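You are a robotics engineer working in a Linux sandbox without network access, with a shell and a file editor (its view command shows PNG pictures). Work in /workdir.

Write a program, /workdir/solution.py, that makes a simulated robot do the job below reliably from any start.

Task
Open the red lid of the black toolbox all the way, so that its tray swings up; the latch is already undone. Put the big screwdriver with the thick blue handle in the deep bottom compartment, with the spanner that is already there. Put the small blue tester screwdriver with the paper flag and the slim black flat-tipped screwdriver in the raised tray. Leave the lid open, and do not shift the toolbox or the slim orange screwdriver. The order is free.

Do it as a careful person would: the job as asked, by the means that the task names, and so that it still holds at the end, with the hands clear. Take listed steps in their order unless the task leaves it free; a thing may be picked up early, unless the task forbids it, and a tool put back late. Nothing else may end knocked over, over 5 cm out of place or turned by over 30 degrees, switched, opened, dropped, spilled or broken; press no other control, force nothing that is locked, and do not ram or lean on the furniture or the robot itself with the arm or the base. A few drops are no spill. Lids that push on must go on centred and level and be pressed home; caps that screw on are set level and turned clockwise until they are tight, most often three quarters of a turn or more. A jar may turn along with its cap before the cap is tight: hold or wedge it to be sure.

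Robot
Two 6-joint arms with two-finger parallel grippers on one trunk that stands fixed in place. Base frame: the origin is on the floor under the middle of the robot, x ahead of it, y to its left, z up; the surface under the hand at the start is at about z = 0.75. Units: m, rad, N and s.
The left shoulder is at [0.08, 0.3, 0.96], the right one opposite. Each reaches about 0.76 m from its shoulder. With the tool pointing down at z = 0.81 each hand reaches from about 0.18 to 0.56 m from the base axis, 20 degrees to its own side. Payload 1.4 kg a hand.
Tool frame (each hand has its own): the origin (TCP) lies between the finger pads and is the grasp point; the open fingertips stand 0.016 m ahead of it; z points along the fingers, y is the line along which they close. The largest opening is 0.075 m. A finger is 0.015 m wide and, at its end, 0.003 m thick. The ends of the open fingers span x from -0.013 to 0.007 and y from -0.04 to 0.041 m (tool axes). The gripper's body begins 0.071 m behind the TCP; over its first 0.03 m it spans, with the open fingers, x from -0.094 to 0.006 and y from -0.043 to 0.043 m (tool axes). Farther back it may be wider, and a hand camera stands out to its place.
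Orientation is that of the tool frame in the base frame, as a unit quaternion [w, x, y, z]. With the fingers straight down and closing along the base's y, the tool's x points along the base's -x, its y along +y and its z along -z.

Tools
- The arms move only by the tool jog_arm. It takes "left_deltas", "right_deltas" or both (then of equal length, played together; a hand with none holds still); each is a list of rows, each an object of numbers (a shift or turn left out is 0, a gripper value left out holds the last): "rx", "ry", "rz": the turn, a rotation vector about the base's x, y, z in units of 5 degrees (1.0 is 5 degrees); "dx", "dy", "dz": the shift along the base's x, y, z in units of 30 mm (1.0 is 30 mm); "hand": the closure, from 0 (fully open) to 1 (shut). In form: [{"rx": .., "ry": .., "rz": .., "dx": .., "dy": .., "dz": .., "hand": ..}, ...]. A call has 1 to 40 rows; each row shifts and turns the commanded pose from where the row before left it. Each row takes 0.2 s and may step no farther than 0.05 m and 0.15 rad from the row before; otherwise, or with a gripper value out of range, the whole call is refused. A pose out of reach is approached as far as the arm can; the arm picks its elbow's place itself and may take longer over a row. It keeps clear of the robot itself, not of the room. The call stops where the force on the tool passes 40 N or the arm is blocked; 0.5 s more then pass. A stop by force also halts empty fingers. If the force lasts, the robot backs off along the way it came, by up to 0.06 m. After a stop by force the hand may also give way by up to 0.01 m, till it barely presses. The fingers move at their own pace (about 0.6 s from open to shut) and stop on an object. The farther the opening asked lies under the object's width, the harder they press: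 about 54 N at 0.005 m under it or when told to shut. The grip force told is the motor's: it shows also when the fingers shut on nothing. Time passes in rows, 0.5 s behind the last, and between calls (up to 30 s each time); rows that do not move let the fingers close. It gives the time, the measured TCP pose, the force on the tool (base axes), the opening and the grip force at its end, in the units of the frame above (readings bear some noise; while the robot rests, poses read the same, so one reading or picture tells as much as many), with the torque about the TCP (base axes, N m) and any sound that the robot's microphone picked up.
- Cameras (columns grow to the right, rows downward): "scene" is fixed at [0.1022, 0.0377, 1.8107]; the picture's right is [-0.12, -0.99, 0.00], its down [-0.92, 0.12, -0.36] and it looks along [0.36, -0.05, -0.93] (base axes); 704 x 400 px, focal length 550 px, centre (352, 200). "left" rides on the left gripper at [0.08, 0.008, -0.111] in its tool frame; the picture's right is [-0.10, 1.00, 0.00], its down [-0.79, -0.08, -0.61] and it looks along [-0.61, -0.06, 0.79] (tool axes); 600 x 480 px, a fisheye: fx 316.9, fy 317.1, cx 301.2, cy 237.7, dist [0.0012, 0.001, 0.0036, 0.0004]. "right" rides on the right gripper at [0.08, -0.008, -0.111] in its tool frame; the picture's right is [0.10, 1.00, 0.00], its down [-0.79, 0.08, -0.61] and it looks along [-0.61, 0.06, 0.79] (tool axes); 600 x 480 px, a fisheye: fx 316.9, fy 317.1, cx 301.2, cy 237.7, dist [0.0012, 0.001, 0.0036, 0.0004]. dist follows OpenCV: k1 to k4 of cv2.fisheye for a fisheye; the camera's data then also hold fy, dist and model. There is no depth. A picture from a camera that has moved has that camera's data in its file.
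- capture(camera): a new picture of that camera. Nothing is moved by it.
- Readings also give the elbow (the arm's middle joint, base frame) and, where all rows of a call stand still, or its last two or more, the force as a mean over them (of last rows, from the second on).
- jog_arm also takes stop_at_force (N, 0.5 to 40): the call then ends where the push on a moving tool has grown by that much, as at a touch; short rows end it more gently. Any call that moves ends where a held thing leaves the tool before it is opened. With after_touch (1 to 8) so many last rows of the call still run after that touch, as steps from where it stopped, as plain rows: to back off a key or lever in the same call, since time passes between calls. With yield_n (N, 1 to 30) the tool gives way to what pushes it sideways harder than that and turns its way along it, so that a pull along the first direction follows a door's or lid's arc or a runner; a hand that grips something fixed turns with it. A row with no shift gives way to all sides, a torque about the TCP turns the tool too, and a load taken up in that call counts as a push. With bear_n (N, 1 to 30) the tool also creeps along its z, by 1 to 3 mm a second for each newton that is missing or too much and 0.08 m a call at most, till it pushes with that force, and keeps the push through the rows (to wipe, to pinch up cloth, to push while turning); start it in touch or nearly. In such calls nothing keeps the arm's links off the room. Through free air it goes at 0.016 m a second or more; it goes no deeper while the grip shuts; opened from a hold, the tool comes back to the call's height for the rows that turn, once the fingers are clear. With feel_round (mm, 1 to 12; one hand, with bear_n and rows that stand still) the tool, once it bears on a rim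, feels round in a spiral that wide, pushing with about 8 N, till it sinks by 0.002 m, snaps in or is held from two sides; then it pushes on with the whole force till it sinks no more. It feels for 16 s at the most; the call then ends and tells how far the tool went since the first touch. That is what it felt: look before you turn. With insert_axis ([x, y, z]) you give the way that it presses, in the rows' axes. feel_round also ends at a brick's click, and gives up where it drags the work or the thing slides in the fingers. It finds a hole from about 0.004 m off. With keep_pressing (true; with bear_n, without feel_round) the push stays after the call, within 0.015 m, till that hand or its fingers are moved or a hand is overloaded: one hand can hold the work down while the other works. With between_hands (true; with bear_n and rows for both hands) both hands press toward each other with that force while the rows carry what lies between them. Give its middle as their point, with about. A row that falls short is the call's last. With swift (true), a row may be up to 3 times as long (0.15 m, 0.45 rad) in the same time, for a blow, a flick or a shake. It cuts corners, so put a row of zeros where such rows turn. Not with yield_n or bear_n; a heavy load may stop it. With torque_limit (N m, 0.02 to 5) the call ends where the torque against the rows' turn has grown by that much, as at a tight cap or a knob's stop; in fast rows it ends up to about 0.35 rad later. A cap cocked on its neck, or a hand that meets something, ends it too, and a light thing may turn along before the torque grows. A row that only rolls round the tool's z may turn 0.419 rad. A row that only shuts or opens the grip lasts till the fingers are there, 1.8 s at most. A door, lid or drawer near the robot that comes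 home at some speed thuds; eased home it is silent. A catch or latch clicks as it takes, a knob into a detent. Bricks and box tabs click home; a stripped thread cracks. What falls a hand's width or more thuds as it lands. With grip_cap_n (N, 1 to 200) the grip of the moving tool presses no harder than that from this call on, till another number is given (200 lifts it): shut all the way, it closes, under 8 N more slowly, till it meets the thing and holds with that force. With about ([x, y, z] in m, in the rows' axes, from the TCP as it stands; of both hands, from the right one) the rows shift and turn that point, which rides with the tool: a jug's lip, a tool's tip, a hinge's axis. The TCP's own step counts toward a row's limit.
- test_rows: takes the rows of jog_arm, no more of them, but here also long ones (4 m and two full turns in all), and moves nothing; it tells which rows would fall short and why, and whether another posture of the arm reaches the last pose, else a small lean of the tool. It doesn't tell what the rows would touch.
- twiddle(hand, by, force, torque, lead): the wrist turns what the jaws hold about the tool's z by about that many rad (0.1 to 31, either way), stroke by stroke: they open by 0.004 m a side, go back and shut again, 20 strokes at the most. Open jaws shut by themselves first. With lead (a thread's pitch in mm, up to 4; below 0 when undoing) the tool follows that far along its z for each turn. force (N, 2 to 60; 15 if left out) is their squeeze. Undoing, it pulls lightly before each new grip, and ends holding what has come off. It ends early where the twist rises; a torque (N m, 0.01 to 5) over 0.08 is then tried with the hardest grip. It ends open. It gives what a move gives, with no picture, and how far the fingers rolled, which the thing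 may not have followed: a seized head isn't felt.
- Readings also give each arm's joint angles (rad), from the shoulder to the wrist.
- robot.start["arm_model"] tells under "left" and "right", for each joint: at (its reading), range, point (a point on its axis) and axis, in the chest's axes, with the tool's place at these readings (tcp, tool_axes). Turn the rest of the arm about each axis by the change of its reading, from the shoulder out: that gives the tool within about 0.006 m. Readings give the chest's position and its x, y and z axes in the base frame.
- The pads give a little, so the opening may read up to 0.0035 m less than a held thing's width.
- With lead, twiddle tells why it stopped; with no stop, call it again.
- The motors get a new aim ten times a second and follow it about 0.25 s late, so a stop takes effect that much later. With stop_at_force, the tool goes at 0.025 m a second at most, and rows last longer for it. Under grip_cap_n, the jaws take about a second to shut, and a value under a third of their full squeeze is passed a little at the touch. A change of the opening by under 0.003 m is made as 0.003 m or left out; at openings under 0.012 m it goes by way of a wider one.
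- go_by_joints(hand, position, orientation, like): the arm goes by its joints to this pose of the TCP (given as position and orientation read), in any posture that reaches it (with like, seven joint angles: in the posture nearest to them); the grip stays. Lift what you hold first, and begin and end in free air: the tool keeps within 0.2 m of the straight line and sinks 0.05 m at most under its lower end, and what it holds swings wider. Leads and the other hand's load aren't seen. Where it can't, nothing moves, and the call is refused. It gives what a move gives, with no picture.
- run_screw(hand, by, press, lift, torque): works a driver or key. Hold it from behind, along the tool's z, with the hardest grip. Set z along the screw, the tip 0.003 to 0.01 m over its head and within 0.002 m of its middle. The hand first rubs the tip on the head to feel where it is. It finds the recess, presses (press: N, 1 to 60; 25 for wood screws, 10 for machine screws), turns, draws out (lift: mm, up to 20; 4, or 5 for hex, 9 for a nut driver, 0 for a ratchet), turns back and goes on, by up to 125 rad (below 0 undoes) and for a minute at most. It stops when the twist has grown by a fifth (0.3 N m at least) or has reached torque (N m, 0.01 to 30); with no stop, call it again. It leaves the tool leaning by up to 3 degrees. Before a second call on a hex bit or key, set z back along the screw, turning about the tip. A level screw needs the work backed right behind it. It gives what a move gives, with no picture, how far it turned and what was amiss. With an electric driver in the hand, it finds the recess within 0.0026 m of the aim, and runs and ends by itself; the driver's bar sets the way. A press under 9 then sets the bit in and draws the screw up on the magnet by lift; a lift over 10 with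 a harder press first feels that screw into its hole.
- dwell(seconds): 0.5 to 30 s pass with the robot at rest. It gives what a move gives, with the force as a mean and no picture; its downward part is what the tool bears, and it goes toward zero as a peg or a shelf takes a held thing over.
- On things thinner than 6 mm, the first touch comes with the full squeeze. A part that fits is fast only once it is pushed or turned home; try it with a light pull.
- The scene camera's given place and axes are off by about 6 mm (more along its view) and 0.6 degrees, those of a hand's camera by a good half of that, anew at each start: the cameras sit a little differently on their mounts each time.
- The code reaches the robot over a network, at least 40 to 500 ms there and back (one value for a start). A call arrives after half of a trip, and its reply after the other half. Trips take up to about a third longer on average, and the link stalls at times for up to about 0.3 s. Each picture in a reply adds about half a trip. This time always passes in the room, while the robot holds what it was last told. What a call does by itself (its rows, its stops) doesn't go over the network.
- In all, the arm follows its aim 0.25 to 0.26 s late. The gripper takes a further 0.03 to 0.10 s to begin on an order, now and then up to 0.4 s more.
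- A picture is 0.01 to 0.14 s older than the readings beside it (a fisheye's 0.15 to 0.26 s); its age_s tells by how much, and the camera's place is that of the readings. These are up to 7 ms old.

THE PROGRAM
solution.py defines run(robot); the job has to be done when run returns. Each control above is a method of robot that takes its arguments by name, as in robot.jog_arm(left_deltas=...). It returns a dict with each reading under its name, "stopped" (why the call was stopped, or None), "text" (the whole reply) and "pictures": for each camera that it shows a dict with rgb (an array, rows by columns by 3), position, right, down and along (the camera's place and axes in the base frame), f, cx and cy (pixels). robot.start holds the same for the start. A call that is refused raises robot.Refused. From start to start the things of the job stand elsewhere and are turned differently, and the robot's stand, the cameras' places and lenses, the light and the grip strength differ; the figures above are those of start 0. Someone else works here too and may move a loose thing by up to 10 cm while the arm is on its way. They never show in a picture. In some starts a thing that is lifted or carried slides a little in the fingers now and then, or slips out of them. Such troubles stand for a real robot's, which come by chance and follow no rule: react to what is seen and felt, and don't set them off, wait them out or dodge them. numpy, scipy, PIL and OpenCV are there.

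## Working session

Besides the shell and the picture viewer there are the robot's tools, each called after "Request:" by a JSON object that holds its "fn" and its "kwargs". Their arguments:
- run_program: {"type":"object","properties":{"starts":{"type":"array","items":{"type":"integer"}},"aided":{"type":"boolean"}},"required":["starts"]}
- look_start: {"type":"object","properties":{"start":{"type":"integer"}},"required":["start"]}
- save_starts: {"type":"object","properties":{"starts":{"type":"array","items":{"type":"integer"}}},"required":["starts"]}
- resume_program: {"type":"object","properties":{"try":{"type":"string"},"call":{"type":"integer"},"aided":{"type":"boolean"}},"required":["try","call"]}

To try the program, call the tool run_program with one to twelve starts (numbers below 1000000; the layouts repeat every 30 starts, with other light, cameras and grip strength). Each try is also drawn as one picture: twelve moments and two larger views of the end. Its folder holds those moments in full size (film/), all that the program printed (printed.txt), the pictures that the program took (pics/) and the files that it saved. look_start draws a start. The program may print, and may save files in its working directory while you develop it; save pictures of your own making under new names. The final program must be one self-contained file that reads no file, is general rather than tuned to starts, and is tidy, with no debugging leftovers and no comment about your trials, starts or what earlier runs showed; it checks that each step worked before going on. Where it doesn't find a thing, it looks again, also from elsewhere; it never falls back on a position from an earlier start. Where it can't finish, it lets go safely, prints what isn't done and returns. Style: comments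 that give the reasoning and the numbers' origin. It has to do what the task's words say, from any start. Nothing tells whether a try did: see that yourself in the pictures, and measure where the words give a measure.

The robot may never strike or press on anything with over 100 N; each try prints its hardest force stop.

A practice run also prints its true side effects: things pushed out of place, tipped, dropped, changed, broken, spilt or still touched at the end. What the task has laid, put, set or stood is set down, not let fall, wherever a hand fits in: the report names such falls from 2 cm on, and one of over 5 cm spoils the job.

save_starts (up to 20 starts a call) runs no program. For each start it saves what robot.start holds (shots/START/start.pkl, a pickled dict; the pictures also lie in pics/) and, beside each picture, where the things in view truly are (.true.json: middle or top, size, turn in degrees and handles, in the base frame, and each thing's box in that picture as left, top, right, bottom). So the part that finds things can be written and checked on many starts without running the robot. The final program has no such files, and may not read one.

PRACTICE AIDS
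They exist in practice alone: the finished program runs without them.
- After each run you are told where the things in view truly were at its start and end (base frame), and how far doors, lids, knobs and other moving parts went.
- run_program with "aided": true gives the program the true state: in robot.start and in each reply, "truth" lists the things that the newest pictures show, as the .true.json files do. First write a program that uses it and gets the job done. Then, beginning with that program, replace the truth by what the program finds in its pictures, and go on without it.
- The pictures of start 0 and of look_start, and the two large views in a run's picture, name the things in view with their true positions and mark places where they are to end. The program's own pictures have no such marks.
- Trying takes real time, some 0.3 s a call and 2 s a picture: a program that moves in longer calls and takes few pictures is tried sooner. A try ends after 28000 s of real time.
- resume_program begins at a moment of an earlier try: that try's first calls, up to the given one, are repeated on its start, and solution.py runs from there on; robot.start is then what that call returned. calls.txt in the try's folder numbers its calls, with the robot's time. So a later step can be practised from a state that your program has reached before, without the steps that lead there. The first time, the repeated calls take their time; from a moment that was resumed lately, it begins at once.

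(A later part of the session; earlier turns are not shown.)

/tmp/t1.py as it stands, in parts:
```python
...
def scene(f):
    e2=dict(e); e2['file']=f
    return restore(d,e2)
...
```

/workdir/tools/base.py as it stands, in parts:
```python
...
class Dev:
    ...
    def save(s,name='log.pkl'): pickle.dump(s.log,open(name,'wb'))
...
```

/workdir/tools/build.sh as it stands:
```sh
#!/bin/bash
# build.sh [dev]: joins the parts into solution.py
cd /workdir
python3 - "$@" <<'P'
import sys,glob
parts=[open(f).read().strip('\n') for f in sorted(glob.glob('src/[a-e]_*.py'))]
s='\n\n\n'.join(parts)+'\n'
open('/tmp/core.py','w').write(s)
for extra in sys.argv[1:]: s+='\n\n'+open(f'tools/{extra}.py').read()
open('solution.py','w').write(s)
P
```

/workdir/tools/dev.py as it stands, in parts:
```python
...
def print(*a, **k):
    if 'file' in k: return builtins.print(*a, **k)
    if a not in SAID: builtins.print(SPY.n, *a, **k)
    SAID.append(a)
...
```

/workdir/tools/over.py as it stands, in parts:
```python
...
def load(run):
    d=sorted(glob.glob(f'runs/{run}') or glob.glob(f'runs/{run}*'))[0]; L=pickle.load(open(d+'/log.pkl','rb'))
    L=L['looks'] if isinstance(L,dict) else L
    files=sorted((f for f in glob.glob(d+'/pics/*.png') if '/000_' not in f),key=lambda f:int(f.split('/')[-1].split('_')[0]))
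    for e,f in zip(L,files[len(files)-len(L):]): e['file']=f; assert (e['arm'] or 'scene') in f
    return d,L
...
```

```bash
cd /workdir && W=190 tools/lg.sh 046_start464524 0 82 'spot|Setback|PLAN|sight'; cat src/b_vision.py | sed -n 1,400p
```

```text
9 spot scene big blue s table 0.72 (([463.5, 323.6, 762.5]), 270) 
9 spot scene slim black table 0.80 (([ 785.8, -344.1, 755.2]), 268) 
9 spot scene blue teste table 0.68 (([ 601.3, -420.8, 757. ]), 165) 
9 spot scene orange scr table 0.68 (([ 609.9, -481.9, 755.2]), 0) 
9 spot scene big blue s table 0.72 (([463.5, 323.6, 762.5]), 270) 
9 spot scene blue teste table 0.68 (([ 601.3, -420.8, 757. ]), 165) 
9 spot scene orange scr table 0.68 (([ 609.9, -481.9, 755.2]), 0) 
9 spot scene blue teste table 0.68 (([ 601.3, -420.8, 757. ]), 165) 
9 spot scene orange scr table 0.68 (([ 609.9, -481.9, 755.2]), 0) 
9 spot scene orange scr table 0.68 (([ 609.9, -481.9, 755.2]), 0) 
39 spot scene big blue s table 0.71 (([464.8, 325.6, 762.5]), 270) 
39 spot scene slim black table 0.81 (([ 786.7, -346.4, 755.2]), 269) 
39 spot scene blue teste table 0.69 (([ 600.9, -423.5, 757. ]), 165) 
39 spot scene orange scr table 0.68 (([ 609.2, -485.1, 755.2]), 0) 
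39 spot scene big blue s table 0.71 (([464.8, 325.6, 762.5]), 270) 
39 spot scene blue teste table 0.69 (([ 600.9, -423.5, 757. ]), 165) 
39 spot scene orange scr table 0.68 (([ 609.2, -485.1, 755.2]), 0) 
39 spot scene blue teste table 0.69 (([ 600.9, -423.5, 757. ]), 165) 
39 spot scene orange scr table 0.68 (([ 609.2, -485.1, 755.2]), 0) 
39 spot scene orange scr table 0.68 (([ 609.2, -485.1, 755.2]), 0) 
39 PLAN the big blue screwdriver: left cost 8.0 flips 01 grasp [32.3 -5.7 -4.8] bottom [-16. 16.5 13.9 -9.1 4.2 8.4]
42 spot left big blue s table 0.71 (([462.6, 333.8, 762.5]), 270) 
42 sight True tcp moved [ 2.2 -1.7 2.4] tool moved [-0.4 1.4 0. ] err 
65 spot scene slim black table 0.80 (([ 786.9, -349.3, 755.2]), 268) 
65 spot scene blue teste table 0.70 (([ 601.5, -425.2, 757. ]), 165) 
65 spot scene orange scr table 0.67 (([ 609.6, -486.8, 755.2]), 0) 
65 spot scene blue teste table 0.70 (([ 601.5, -425.2, 757. ]), 165) 
65 spot scene orange scr table 0.67 (([ 609.6, -486.8, 755.2]), 0) 
65 spot scene orange scr table 0.67 (([ 609.6, -486.8, 755.2]), 0) 
65 spot scene big blue s bottom 0.99 (([521.7, -59.9, 766.5]), 269) 
66 spot scene slim black table 0.80 (([ 788. , -327.7, 755.2]), 89) 
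66 spot scene blue teste table 0.69 (([ 601.4, -425.2, 757. ]), 165) 
66 spot scene orange scr table 0.67 (([ 609.8, -486.7, 755.2]), 0) 
66 spot scene blue teste table 0.69 (([ 601.4, -425.2, 757. ]), 165) 
66 spot scene orange scr table 0.67 (([ 609.8, -486.7, 755.2]), 0) 
66 spot scene orange scr table 0.67 (([ 609.8, -486.7, 755.2]), 0) 
70 spot right slim black table 0.36 (([ 617.3, -233.1, 755.2]), 337) 
73 spot left slim black table 0.64 (([638.6, 242.7, 755.2]), 339) 
73 PLAN the slim black screwdriver: left cost 7.0 flips 01 grasp [35. -2.7 -2.1] tray [93.1 -2.7 12.2 0.6 2.8 39.1]
78 spot left slim black table 0.64 (([629.8, 251.7, 755.2]), 341) 
78 sight True tcp moved [ 2.3 -2.3 3.7] tool moved [0.1 3.5 0. ] err 
# ------------------------------------------------------------------------------------------------------------ vision

class View:
    """A picture with its lens. eye and axes (rows: right, down, along) say where it was taken from."""

    def __init__(self, picture, arm):
        self.lens, self.arm, self.ground = picture, arm, 'table'
        self.shows_box = self.fits = False                          # where expected; enough of it to measure by
        self.reading = arm and arm.reading()
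        self.given = np.array(picture['position']), np.array([picture[k] for k in ('right', 'down', 'along')])
        self.eye, self.axes = self.given
        self.estimate = None                                        # World's x by which it was placed
        rgb = cv2.GaussianBlur(picture['rgb'].astype(np.float32), (0, 0), 0.8)
        other = rgb[..., 1:].max(-1)
        self.redness = rgb[..., 0] - 1.25 * other                   # linear, so that an edge lies at its half height
        self.chroma = (rgb[..., 0] - other) / (rgb[..., 0] + 6)     # lid over 0.45, table under 0.3, in sun or shade
        yellow = abs(rgb[..., 1] - rgb[..., 2]) / (rgb[..., 0] + 6)
        self.hue = self.chroma - yellow                             # the lid's rim over 0.25, any wood under 0.1
        self.grey = rgb.mean(-1)
        self.log = np.log(rgb + 6)                                  # a shadow shifts all three alike; 6 damps the grain
        self.free = np.zeros(self.grey.shape, np.uint8)             # where neither the robot nor the frame is
        self.free[4:-4, 4:-4] = 1
        if 'dist' in picture:                                       # a fisheye's picture fades out at 60 degrees
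            rows, columns = np.indices(self.free.shape)
            self.free[np.hypot(columns - picture['cx'], rows - picture['cy']) > 1.05 * picture['f']] = 0

    def project(self, points):
        """The pixels of these points, by OpenCV's fisheye model for a hand camera and as a pinhole's otherwise."""
        c, lens = (points - self.eye) @ self.axes.T, self.lens
        off = np.hypot(c[..., 0], c[..., 1]) + 1e-12
        if 'dist' in lens:
            angle = np.arctan2(off, c[..., 2])
            scale = angle * np.polyval([*lens['dist'][::-1], 1], angle ** 2) / off
        else:
            scale = 1 / np.maximum(c[..., 2], 1e-3)
        return [lens['cx'], lens['cy']] + scale[..., None] * c[..., :2] * [lens['f'], lens.get('fy', lens['f'])]

    @staticmethod
    def sample(image, pixels, order=1):
        if image.ndim == 3:
            return np.stack([View.sample(channel, pixels, order) for channel in np.moveaxis(image, -1, 0)], -1)
        return map_coordinates(image, np.moveaxis(pixels[..., ::-1], -1, 0), order=order, mode='nearest')

    def shows(self, pixels):
        return self.sample(self.free, pixels, 0) > 0

    def silhouette(self, corners, pad):
        """A mask of the convex hull of these points, with pad pixels round it."""
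        steps = np.linspace(0, 1, 5)[:, None, None, None]
        pixels = self.project(corners[:, None] + steps * (corners - corners[:, None])).reshape(-1, 2)
        hull = cv2.convexHull(np.clip(pixels, -3000, 3000).astype(np.int32))
        return cv2.polylines(cv2.fillConvexPoly(0 * self.free, hull, 1), [hull], True, 1, 2 * pad + 1)

    def hide(self, corners, pad):
        self.free = self.free & (1 - self.silhouette(corners, pad))

    def through(self, corners, pad):
        """The part of the view that is seen through the hull of these points."""
        part = copy(self)
        part.free = self.free & self.silhouette(corners, pad)
        return part

    def since(self, earlier, warp):
        """What differs from an earlier view, laid on this one by warp, by more than a pixel's shift explains."""
        change, brush, size = copy(self), np.ones((3, 3), np.uint8), self.free.shape[::-1]
        before = cv2.warpPerspective(earlier.log, warp, size, flags=cv2.INTER_CUBIC)
        before += np.median(self.log - before, (0, 1))              # the exposure may differ
        change.log = abs(self.log - np.clip(self.log, cv2.erode(before, brush), cv2.dilate(before, brush)))
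        change.free, change.ground = self.free & cv2.warpPerspective(earlier.free, warp, size), 'change'
        return change

    def hide_off_table(self, points):
        """Hides what has another hue than most of these points, by over 0.14, unless it is narrower than 40 mm."""
        hue, pixels = cv2.blur(self.log[..., ::2] - self.log[..., 1:2], (5, 5)), self.project(points)
        if self.shows(pixels).any():
            table = (norm(hue - np.median(self.sample(hue, pixels)[self.shows(pixels)], 0)) < 0.14) | (self.free == 0)
            table = cv2.morphologyEx(table.astype(np.uint8), cv2.MORPH_OPEN, np.ones((5, 5), np.uint8))
            size = int(0.04 * self.lens['f'] / (self.eye[2] - TABLE)) | 1
            round_brush = cv2.getStructuringElement(cv2.MORPH_ELLIPSE, (size, size))
            self.free = self.free & cv2.morphologyEx(table, cv2.MORPH_CLOSE, round_brush)

    def hide_tool(self, tool):
        self.hide(tool.ends(), int(0.6 * tool.thickness * self.lens['f'] / norm(tool.middle - self.eye)) + 1)

    def normals(self, points, tangents, outward):
        """Pixels of points on an outline, and its outward normals there."""
        pixels = self.project(points)
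        t = unit(self.project(points + 1e-4 * tangents) - pixels)
        n = vec(t[:, 1], -t[:, 0])
        return pixels, n * np.sign((n * (self.project(points + 1e-4 * outward) - pixels)).sum(-1))[:, None]

    def span(self, points, slack):
        """By how many pixels these points may be off, if the camera is off by slack and by 1 degree for each 5 mm."""
        return self.lens['f'] * slack * (3.5 + 1 / norm(points - self.eye))

    def seek(self, pixels, normals, reach, red):
        """The clearest edge within reach along each normal: from red to not red, or from dark to lighter."""
        if not len(pixels):
            return pixels, np.zeros(0, bool)
        reach, half = np.clip(reach, 4, 60), 6
        steps = np.arange(-reach.max() - 3, reach.max() + 3.5, 0.5)
        across = np.array([-1.5, 0, 1.5])[:, None, None, None] * vec(normals[:, 1], -normals[:, 0])[:, None]
        lines = pixels[:, None] + steps[:, None] * normals[:, None] + across
        chroma = self.sample(self.chroma, lines).mean(0)
        level = self.sample(self.redness if red else -self.grey, lines).mean(0)
        before, after = level[:, half - 3:-half - 3], level[:, half + 3:3 - half]
        if red:                                 # clear from 4 grey levels on, if the redness falls by over half
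            falls = level[:, 2 * half:] < 0.4 * level[:, :-2 * half]
            clear = (before - after) / 4 * (chroma[:, :-2 * half] > 0.38) * falls
        else:                                   # clear from a fifth more light on, which is above the grain
            clear = np.log((6 - after) / (6 - before)) / 0.17
        clear *= (chroma[:, 2 * half:] < 0.42) * (abs(steps[half:-half]) <= reach[:, None])
        best, rows = clear.argmax(1), np.arange(len(pixels))
        # The area under the step places the edge to a fraction of a pixel, however blurred it is.
        step = level[rows[:, None], best[:, None] + np.arange(2 * half + 1)]
        high, low = step[:, :2].mean(1)[:, None], step[:, -2:].mean(1)[:, None]
        area = np.clip((step - low) / np.maximum(high - low, 1e-3), 0, 1).sum(1)
        hits = pixels + (steps[best + half] + (area - half - 0.5) / 2)[:, None] * normals
        return hits, (clear[rows, best] > 1) & (abs(steps[best + half]) < reach - 0.5) & self.shows(hits)


def fit_edges(view, place, edges, guess, covariance, slack):
    """Fits parameters, known beforehand as guess and covariance, so that a model's outline meets the picture's edges.

    place(x) puts the view in the model's frame. edges(slack) gives model points, the pixels found for them, the normals
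    there and how many were looked for. Returns x, its covariance, and the number and share of the points that fit.
    """
    x, prior = guess.copy(), np.linalg.inv(covariance)
    for slack in np.geomspace(slack, 0.0008, 7):
        place(x)
        points, hits, normals, sought = edges(slack)
        if len(points) < 10:
            return guess, covariance, 0, 0.0
        noise = np.hypot(0.7, 0.0005 * view.lens['f'] / norm(points - view.eye))    # the model is good to half a mm
        scale, misses = np.maximum(noise, view.span(points, slack) / 5), []
        for nudge in np.vstack([0 * x, 1e-6 * np.eye(len(x))]):
            place(x + nudge)
            misses.append(((view.project(points) - hits) * normals).sum(-1))
        miss, slope, step = misses[0], (np.array(misses[1:]) - misses[0]).T / 1e-6, 0 * x
        for widen in (3, 2, 1.5, 1, 1, 1):
            # Cauchy weights; neighbouring points share the model's faults, so each counts as three times as noisy.
            weight = 1 / (1 + ((miss + slope @ step) / (scale * widen)) ** 2) / (3 * scale) ** 2
            known = slope.T @ (weight[:, None] * slope) + prior
            step = np.linalg.solve(known, -slope.T @ (weight * miss) - prior @ (x - guess))
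        x = x + step
    good = int((abs(miss + slope @ step) < 2 * noise).sum())
    return x, np.linalg.inv(known), good, good / sought


class Solid:
    """A convex part of the toolbox, stacked from rounded rectangles: (half size in x, in y, corner radius, z) in mm."""

    def __init__(self, red, rings, x=0.0, swing=0.0):
        arc = np.arange(4)[:, None] * np.pi / 2 + np.linspace(0, np.pi / 2, 5)
        sx, sy = np.array([[1], [-1], [-1], [1]]), np.array([[1], [1], [-1], [-1]])
        corners = np.vstack([vec(x + sx * (a - r) + r * np.cos(arc), sy * (b - r) + r * np.sin(arc), z).reshape(-1, 3)
                             for a, b, r, z in rings]) * MM
        corners = HINGE + (corners - HINGE) @ turn(1, swing).T
        hull = ConvexHull(corners)
        edges = [(f, g, *np.delete(hull.simplices[f], k)) for f, others in enumerate(hull.neighbors)
                 for k, g in enumerate(others) if g > f]
        self.red, self.planes, self.corners = red, hull.equations, corners
        self.faces, self.ends = np.array(edges)[:, :2], corners[np.array(edges)[:, 2:]]

    def outline(self, eye, spacing):
        """Points on its outline as seen from eye, spacing radians apart, with their tangents and outward directions."""
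        facing = (self.planes[:, :3] @ eye + self.planes[:, 3] > 0)[self.faces]
        a, b = np.moveaxis(self.ends[facing[:, 0] != facing[:, 1]], 1, 0)
        reached = np.r_[0, np.cumsum(norm(unit(a - eye) - unit(b - eye)))]
        at = np.interp(np.arange(spacing / 2, reached[-1], spacing), reached, np.arange(len(reached)))
        a, b = a[at.astype(int)], b[at.astype(int)]
        outward = unit(np.cross(b - a, a - eye))
        outward *= np.sign(outward @ (eye - self.corners.mean(0)))[:, None]
        return a + (at % 1)[:, None] * (b - a), unit(b - a), outward

    def covers(self, eye, points):
        """Whether the rays from eye through these points meet it."""
        height, climb = self.planes[:, :3] @ eye + self.planes[:, 3], (points - eye) @ self.planes[:, :3].T
        meets = -height / np.where(abs(climb) < 1e-12, 1e-12, climb)
        return np.where(climb < 0, meets, 0).max(-1) < np.where(climb >= 0, meets, np.inf).min(-1)


def box_solids(is_open):
    """The parts whose outlines show, those that cover others first."""
    lid = Solid(True, [(69.8, 137.9, 13.8, 95), (64.6, 132.7, 10.4, 119.6), (62.6, 130.7, 12.7, 123.9),
                       (56.5, 124.6, 13.3, 132.5)], swing=LID_OPEN * is_open)
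    rim = Solid(False, [(69.2, 138.5, 15.1, 85.3), (69.2, 138.5, 15.1, 95)])
    body = Solid(False, [(61.9, 127.2, 15.4, 2.7), (67.3, 135, 15.9, 85.3)])
    tray = Solid(False, [(31, 124, 6, 112), (40, 128.4, 6, 133)], x=85)
    return [tray, rim, body, lid] if is_open else [lid, rim, body]


def paint(solids, eye, points):
    """What the rays through these points should show: 0 background, 1 the red lid, 2 black plastic."""
    seen = np.zeros(points.shape[:-1], int)
    for solid in solids[::-1]:
        seen[solid.covers(eye, points)] = 1 if solid.red else 2
    return seen


def box_edges(view, solids, slack):
    """The edges that the box should show and those found for them. The view is placed in the box frame."""
    found, sought, pixel = [], 0, 1 / view.lens['f']
    for solid in solids:
        points, tangents, outward = solid.outline(view.eye, (5 if 'dist' in view.lens else 3) * pixel)
        offsets = np.array([-5, -2, 2, 5])[:, None, None] * pixel * norm(points - view.eye)[:, None] * outward
        far_in, inside, outside, far_out = paint(solids, view.eye, points + offsets)
        pixels, normals = view.normals(points, tangents, outward)
        plain = (inside == (1 if solid.red else 2)) & (inside != outside) & (far_out != inside) & view.shows(pixels)
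        plain &= (far_out == outside) & (far_in == inside)
        normals[outside == 1] *= -1
        for red in (True, False):
            # Shadows make dark edges too, so a far search trusts only the red ones.
            chosen = plain & (((inside == 1) | (outside == 1)) == red) & (red or slack < 0.01)
            hits, ok = view.seek(pixels[chosen], normals[chosen], view.span(points[chosen], slack), red)
            found.append((points[chosen][ok], hits[ok], normals[chosen][ok]))
            sought += chosen.sum()
    return (*(np.vstack(part) for part in zip(*found)), sought)


def find_box(view, solids):
    """Roughly the box's x, y and heading in a picture from above, or None: by the red patch as long as the lid."""
    cell = 0.004                                # of a map at the lid's height; the lid is 0.28 m long
    grid = vec(np.arange(0.26, 1.0, cell)[None], np.arange(-0.65, 0.65, cell)[:, None], TABLE + 0.13)
    pixels = view.project(grid)
    red = ((view.sample(view.hue, pixels) > 0.17) & view.shows(pixels)).astype(np.uint8)
    red = cv2.morphologyEx(red, cv2.MORPH_CLOSE, np.ones((5, 5), np.uint8))
    red = cv2.drawContours(red, cv2.findContours(red, cv2.RETR_EXTERNAL, cv2.CHAIN_APPROX_NONE)[0], -1, 1, -1)
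    red = cv2.morphologyEx(red, cv2.MORPH_OPEN, np.ones((5, 5), np.uint8))
    patches = [contour for contour in cv2.findContours(red, cv2.RETR_EXTERNAL, cv2.CHAIN_APPROX_NONE)[0]
               if abs(max(cv2.minAreaRect(contour)[1]) * cell - 0.285) < 0.05]
    if not patches:
        return None
    patch = max(patches, key=cv2.contourArea)
    _, size, angle = cv2.minAreaRect(patch)
    heading = ((angle + 90 * (size[0] > size[1]) + 90) % 180 - 90) * DEG       # the latch is on the robot's side
    centre = grid[cv2.drawContours(0 * red, [patch], 0, 1, -1) > 0].mean(0)
    near = centre + vec(np.arange(-0.3, 0.3, 0.006)[:, None], np.arange(-0.25, 0.25, 0.006), 0).reshape(-1, 3)
    box, R = np.r_[centre[:2], TABLE], turn(2, heading)
    for _ in range(3):                          # shift the model until its red part lies where the patch does
        box += centre - near[paint(solids, (view.eye - box) @ R, (near - box) @ R) == 1].mean(0)
    return np.r_[box[:2], heading]


# The hand cameras sit up to some millimetres off their given places, which is too much for the 8 mm catch. The outline
# of the open fingers tells where they are. These are that outline's lines for the right hand, in mm in the tool frame,
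# each with its outward direction; the left hand is the mirror image.
FINGER_LINES = [([(7, -39.3, 14.5), (7, -43, -10), (7, -57.2, -46)], (0, -1, 0)),
                ([(7, 39.3, 14.5), (7, 43.1, -10), (7, 58.9, -50)], (0, 1, 0)),
                ([(-6.2, -37.5, 15), (-20.3, -37.5, -3), (-41.4, -37.5, -40)], (0, 1, 0)),
                ([(-4, 37.5, 15), (-19.4, 37.5, -3), (-43.8, 37.5, -40)], (0, -1, 0)),
                ([(7, -24, -65.2), (7, -5, -65.2)], (0, 0, 1)), ([(7, 2, -75.3), (7, 18, -75.3)], (0, 0, 1))]


def given_mount(side):
    """A hand camera's place and axes in the tool frame, as the data sheet has them."""
    return (np.array([0.0804, 0.0079 * side, -0.111]),
            np.array([[-0.0982 * side, 0.9952, 0], [-0.7871, -0.0778 * side, -0.612], [-0.609, -0.06 * side, 0.7909]]))


def find_mount(view, side):
    """The camera's true mount, from a picture of the open fingers, and how many outline points bear it out."""
    rows = []
    for line, outward in FINGER_LINES:
        for a, b in zip(np.array(line), np.array(line[1:])):
            count = int(norm(b - a) / 2)
            rows += [(MM * (a + (b - a) * (k + 0.5) / count), unit(b - a), outward) for k in range(count)]
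    points, tangents, outward = np.moveaxis(np.array(rows) * [1, -side, 1], 1, 0)
    eye, axes = given_mount(side)

    def place(x):
        view.eye, view.axes = eye + x[:3], axes @ spin(x[3:]).T

    def edges(slack):
        pixels, normals = view.normals(points, tangents, outward)
        hits, ok = view.seek(pixels, normals, view.span(points, slack), False)
        return points[ok], hits[ok], normals[ok], len(points)

    x, _, good, _ = fit_edges(view, place, edges, np.zeros(6), np.diag(np.repeat([0.005, 0.008], 3) ** 2), 0.005)
    place(x)
    return good, (view.eye, view.axes)


# A screwdriver in full view has a likeness of 0.65 to 0.9. Half hidden it has less, as have seams and dark specks.
SEEN, SURE = 0.45, 0.6


def tint(view, colour, thing, background):
    """How strongly the step in log colour from the background to a thing speaks for that colour; about 1 if it is."""
    if view.ground == 'change':                 # even black on black changes the light by a tenth
        return (thing.mean(-1) - background.mean(-1) - 0.01) / 0.1
    step = thing - background
    bluer, darker = step[..., 2] - step[..., 0], -step.mean(-1)
    if colour == 'blue':                        # the step is larger from the brown table than from the grey box
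        return (bluer - 0.15) / 0.6 if view.ground == 'table' else (bluer - 0.1) / 0.2
    if colour == 'orange':
        return -bluer / 0.5
    if colour == 'black':
        return darker / 0.5 - over(bluer - 0.45) / 0.2 - over(-bluer - 0.15) / 0.2
    return abs(darker) / 0.2                    # steel is lighter or darker, as the light falls


def likeness(view, tool, middles, axes):
    """How well the picture shows this screwdriver at each of these places; up to 1.

    Every 8 mm along it, its colour must stand out from both sides, which no shadow's edge or larger thing does.
    Beyond either end it must not.
    """
    past = np.array([0.009, 0.015])
    along = np.r_[tool.along, tool.along[0] - past, tool.along[-1] + past]
    radius, wanted = (np.r_[values, values[[1, 1, -1, -1]]] for values in (tool.radius, tool.colour))
    points = middles[:, None] + along[:, None] * axes[:, None]
    rays = points - view.eye
    pad = np.maximum(0.003, 1.8 * norm(rays) / view.lens['f'])
    lanes = np.stack(np.broadcast_arrays(-radius - pad, radius + pad, -0.6 * radius, 0.6 * radius))
    pixels = view.project(points + lanes[..., None] * unit(np.cross(axes[:, None], rays)))
    colours, shown = view.sample(view.log, pixels), view.shows(pixels).all(0)
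    marks = np.zeros(shown.shape)
    for colour in set(wanted):
        part = colours[:, :, wanted == colour]
        marks[:, wanted == colour] = np.tanh(over(tint(view, colour, part[2:], part[:2])).min(0))
    marks[:, -4:] *= -1
    marks = np.where(shown, marks, np.r_[np.full(len(along) - 4, 0.35), np.zeros(4)])   # hidden parts say little
    weight = np.where(wanted == 'metal', 0.5, 1.0)      # steel has no colour of its own
    return marks @ weight / weight[:-4].sum()


def spot(view, tool, bay, centre, reach):
    """The best match (likeness, middle, heading) with the handle within reach of centre, on that bay's floor."""
    cell = 0.003
    span = np.arange(-reach, reach, cell)
    grid = vec(centre[0] + span[:, None], centre[1] + span, TABLE + bay.floor * MM + tool.thickness / 2)
    pixels = view.project(grid)
    flat = view.sample(view.log, pixels)        # a map of the floor; seeds are where the handle's colour stands out
    stands_out = tint(view, tool.colour[3], flat, cv2.medianBlur((over(flat) * 45).astype(np.uint8), 23) / 45)
    stands_out = cv2.GaussianBlur(stands_out, (0, 0), tool.thickness / cell / 4) * view.shows(pixels)
    ridge = (stands_out > 0.35) & (stands_out > 0.85 * cv2.dilate(stands_out, np.ones((3, 3), np.uint8)))
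    ridge &= np.indices(ridge.shape).sum(0) % 2 == 0
    if not ridge.any():
        return 0.0, None, None
    seeds = grid[ridge][np.argsort(-stands_out[ridge])[:500]]

    def rate(handles):
        axes = turn(2, handles[:, 3])[..., 0]
        middles = handles[:, :3] - tool.grip * axes
        return likeness(view, tool, middles, axes), middles

    def match(headings):
        """Ever fewer of the best places are kept, and tried again ever closer by."""
        rows, random = np.array([[*seed, heading] for seed in seeds for heading in headings]), np.random.default_rng(0)
        for keep, scatter in ((60, 1.0), (30, 0.7), (12, 0.4), (6, 0.2), (3, 0.1)):
            best = rows[np.argsort(-rate(rows)[0])[:keep]]
            rows = np.vstack([best, np.repeat(best, 1200 // keep, 0)])
            rows[keep:] += scatter * random.normal(size=rows[keep:].shape) * [0.003, 0.003, 0, 3 * DEG]
        scores, middles = rate(rows)
        return scores.max(), middles[scores.argmax()], rows[scores.argmax(), 3]

    # A handle fits either way round, and coarse headings may miss the thin shaft: the reverse gets a finer try.
    first = match(np.arange(0, 360, 10) * DEG)
    return max(first, match(first[2] + np.arange(172, 190, 2) * DEG), key=lambda found: found[0])
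```

```bash
cd /workdir && ls runs/046_start464524/pics | grep png | tail -8; python3 - <<'P'
from PIL import Image
import glob
fs=sorted(glob.glob('/workdir/runs/046_start464524/pics/*.png'))[-5:]
ims=[Image.open(f).convert('RGB') for f in fs[:4]]
W=Image.new('RGB',(1200,960))
for i,im in enumerate(ims): W.paste(im,((i%2)*600,(i//2)*480))
W.save('/tmp/flag.png'); print(fs)
P
python3 - <<'P'
import json,glob,re
import numpy as np
xs=[]
for f in sorted(glob.glob('/workdir/shots/*/pics/000_scene.true.json'))+sorted(glob.glob('/workdir/shots/*/*scene.true.json')):
    T=json.load(open(f))
    T=T if isinstance(T,list) else T.get('things',T)
    for t in T:
        if 'screwdriver' in t['name']: xs.append((t['centre'][0],t['centre'][1]))
xs=np.array(xs); print(len(xs),xs.min(0),xs.max(0))
P
```

```text
115_left.png
118_left.png
124_scene.png
127_right.png
142_right.png
144_right.png
146_right.png
152_scene.png
['/workdir/runs/046_start464524/pics/127_right.png', '/workdir/runs/046_start464524/pics/142_right.png', '/workdir/runs/046_start464524/pics/144_right.png', '/workdir/runs/046_start464524/pics/146_right.png', '/workdir/runs/046_start464524/pics/152_scene.png']
680 [ 0.327 -0.698] [0.731 0.426]
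```

View /tmp/flag.png

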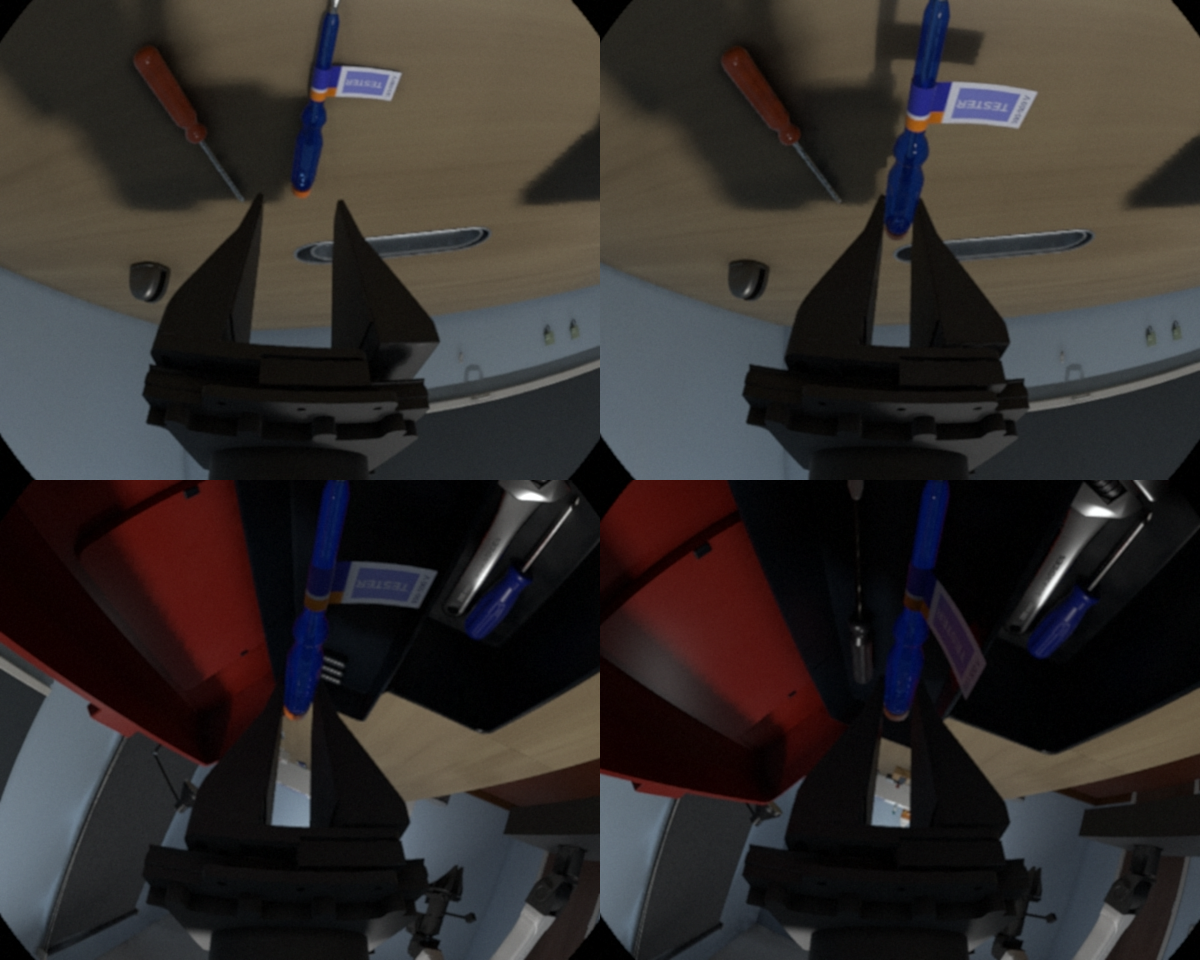

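```bash
cd /workdir && tools/build.sh && md5sum solution.py && python3 -c "
print([(531310+11131*i,(531310+11131*i)%30) for i in range(20)])"
```

```text
acef8a10c520780a3e8980bbfa183e97  solution.py
[(531310, 10), (542441, 11), (553572, 12), (564703, 13), (575834, 14), (586965, 15), (598096, 16), (609227, 17), (620358, 18), (631489, 19), (642620, 20), (653751, 21), (664882, 22), (676013, 23), (687144, 24), (698275, 25), (709406, 26), (720537, 27), (731668, 28), (742799, 29)]
```

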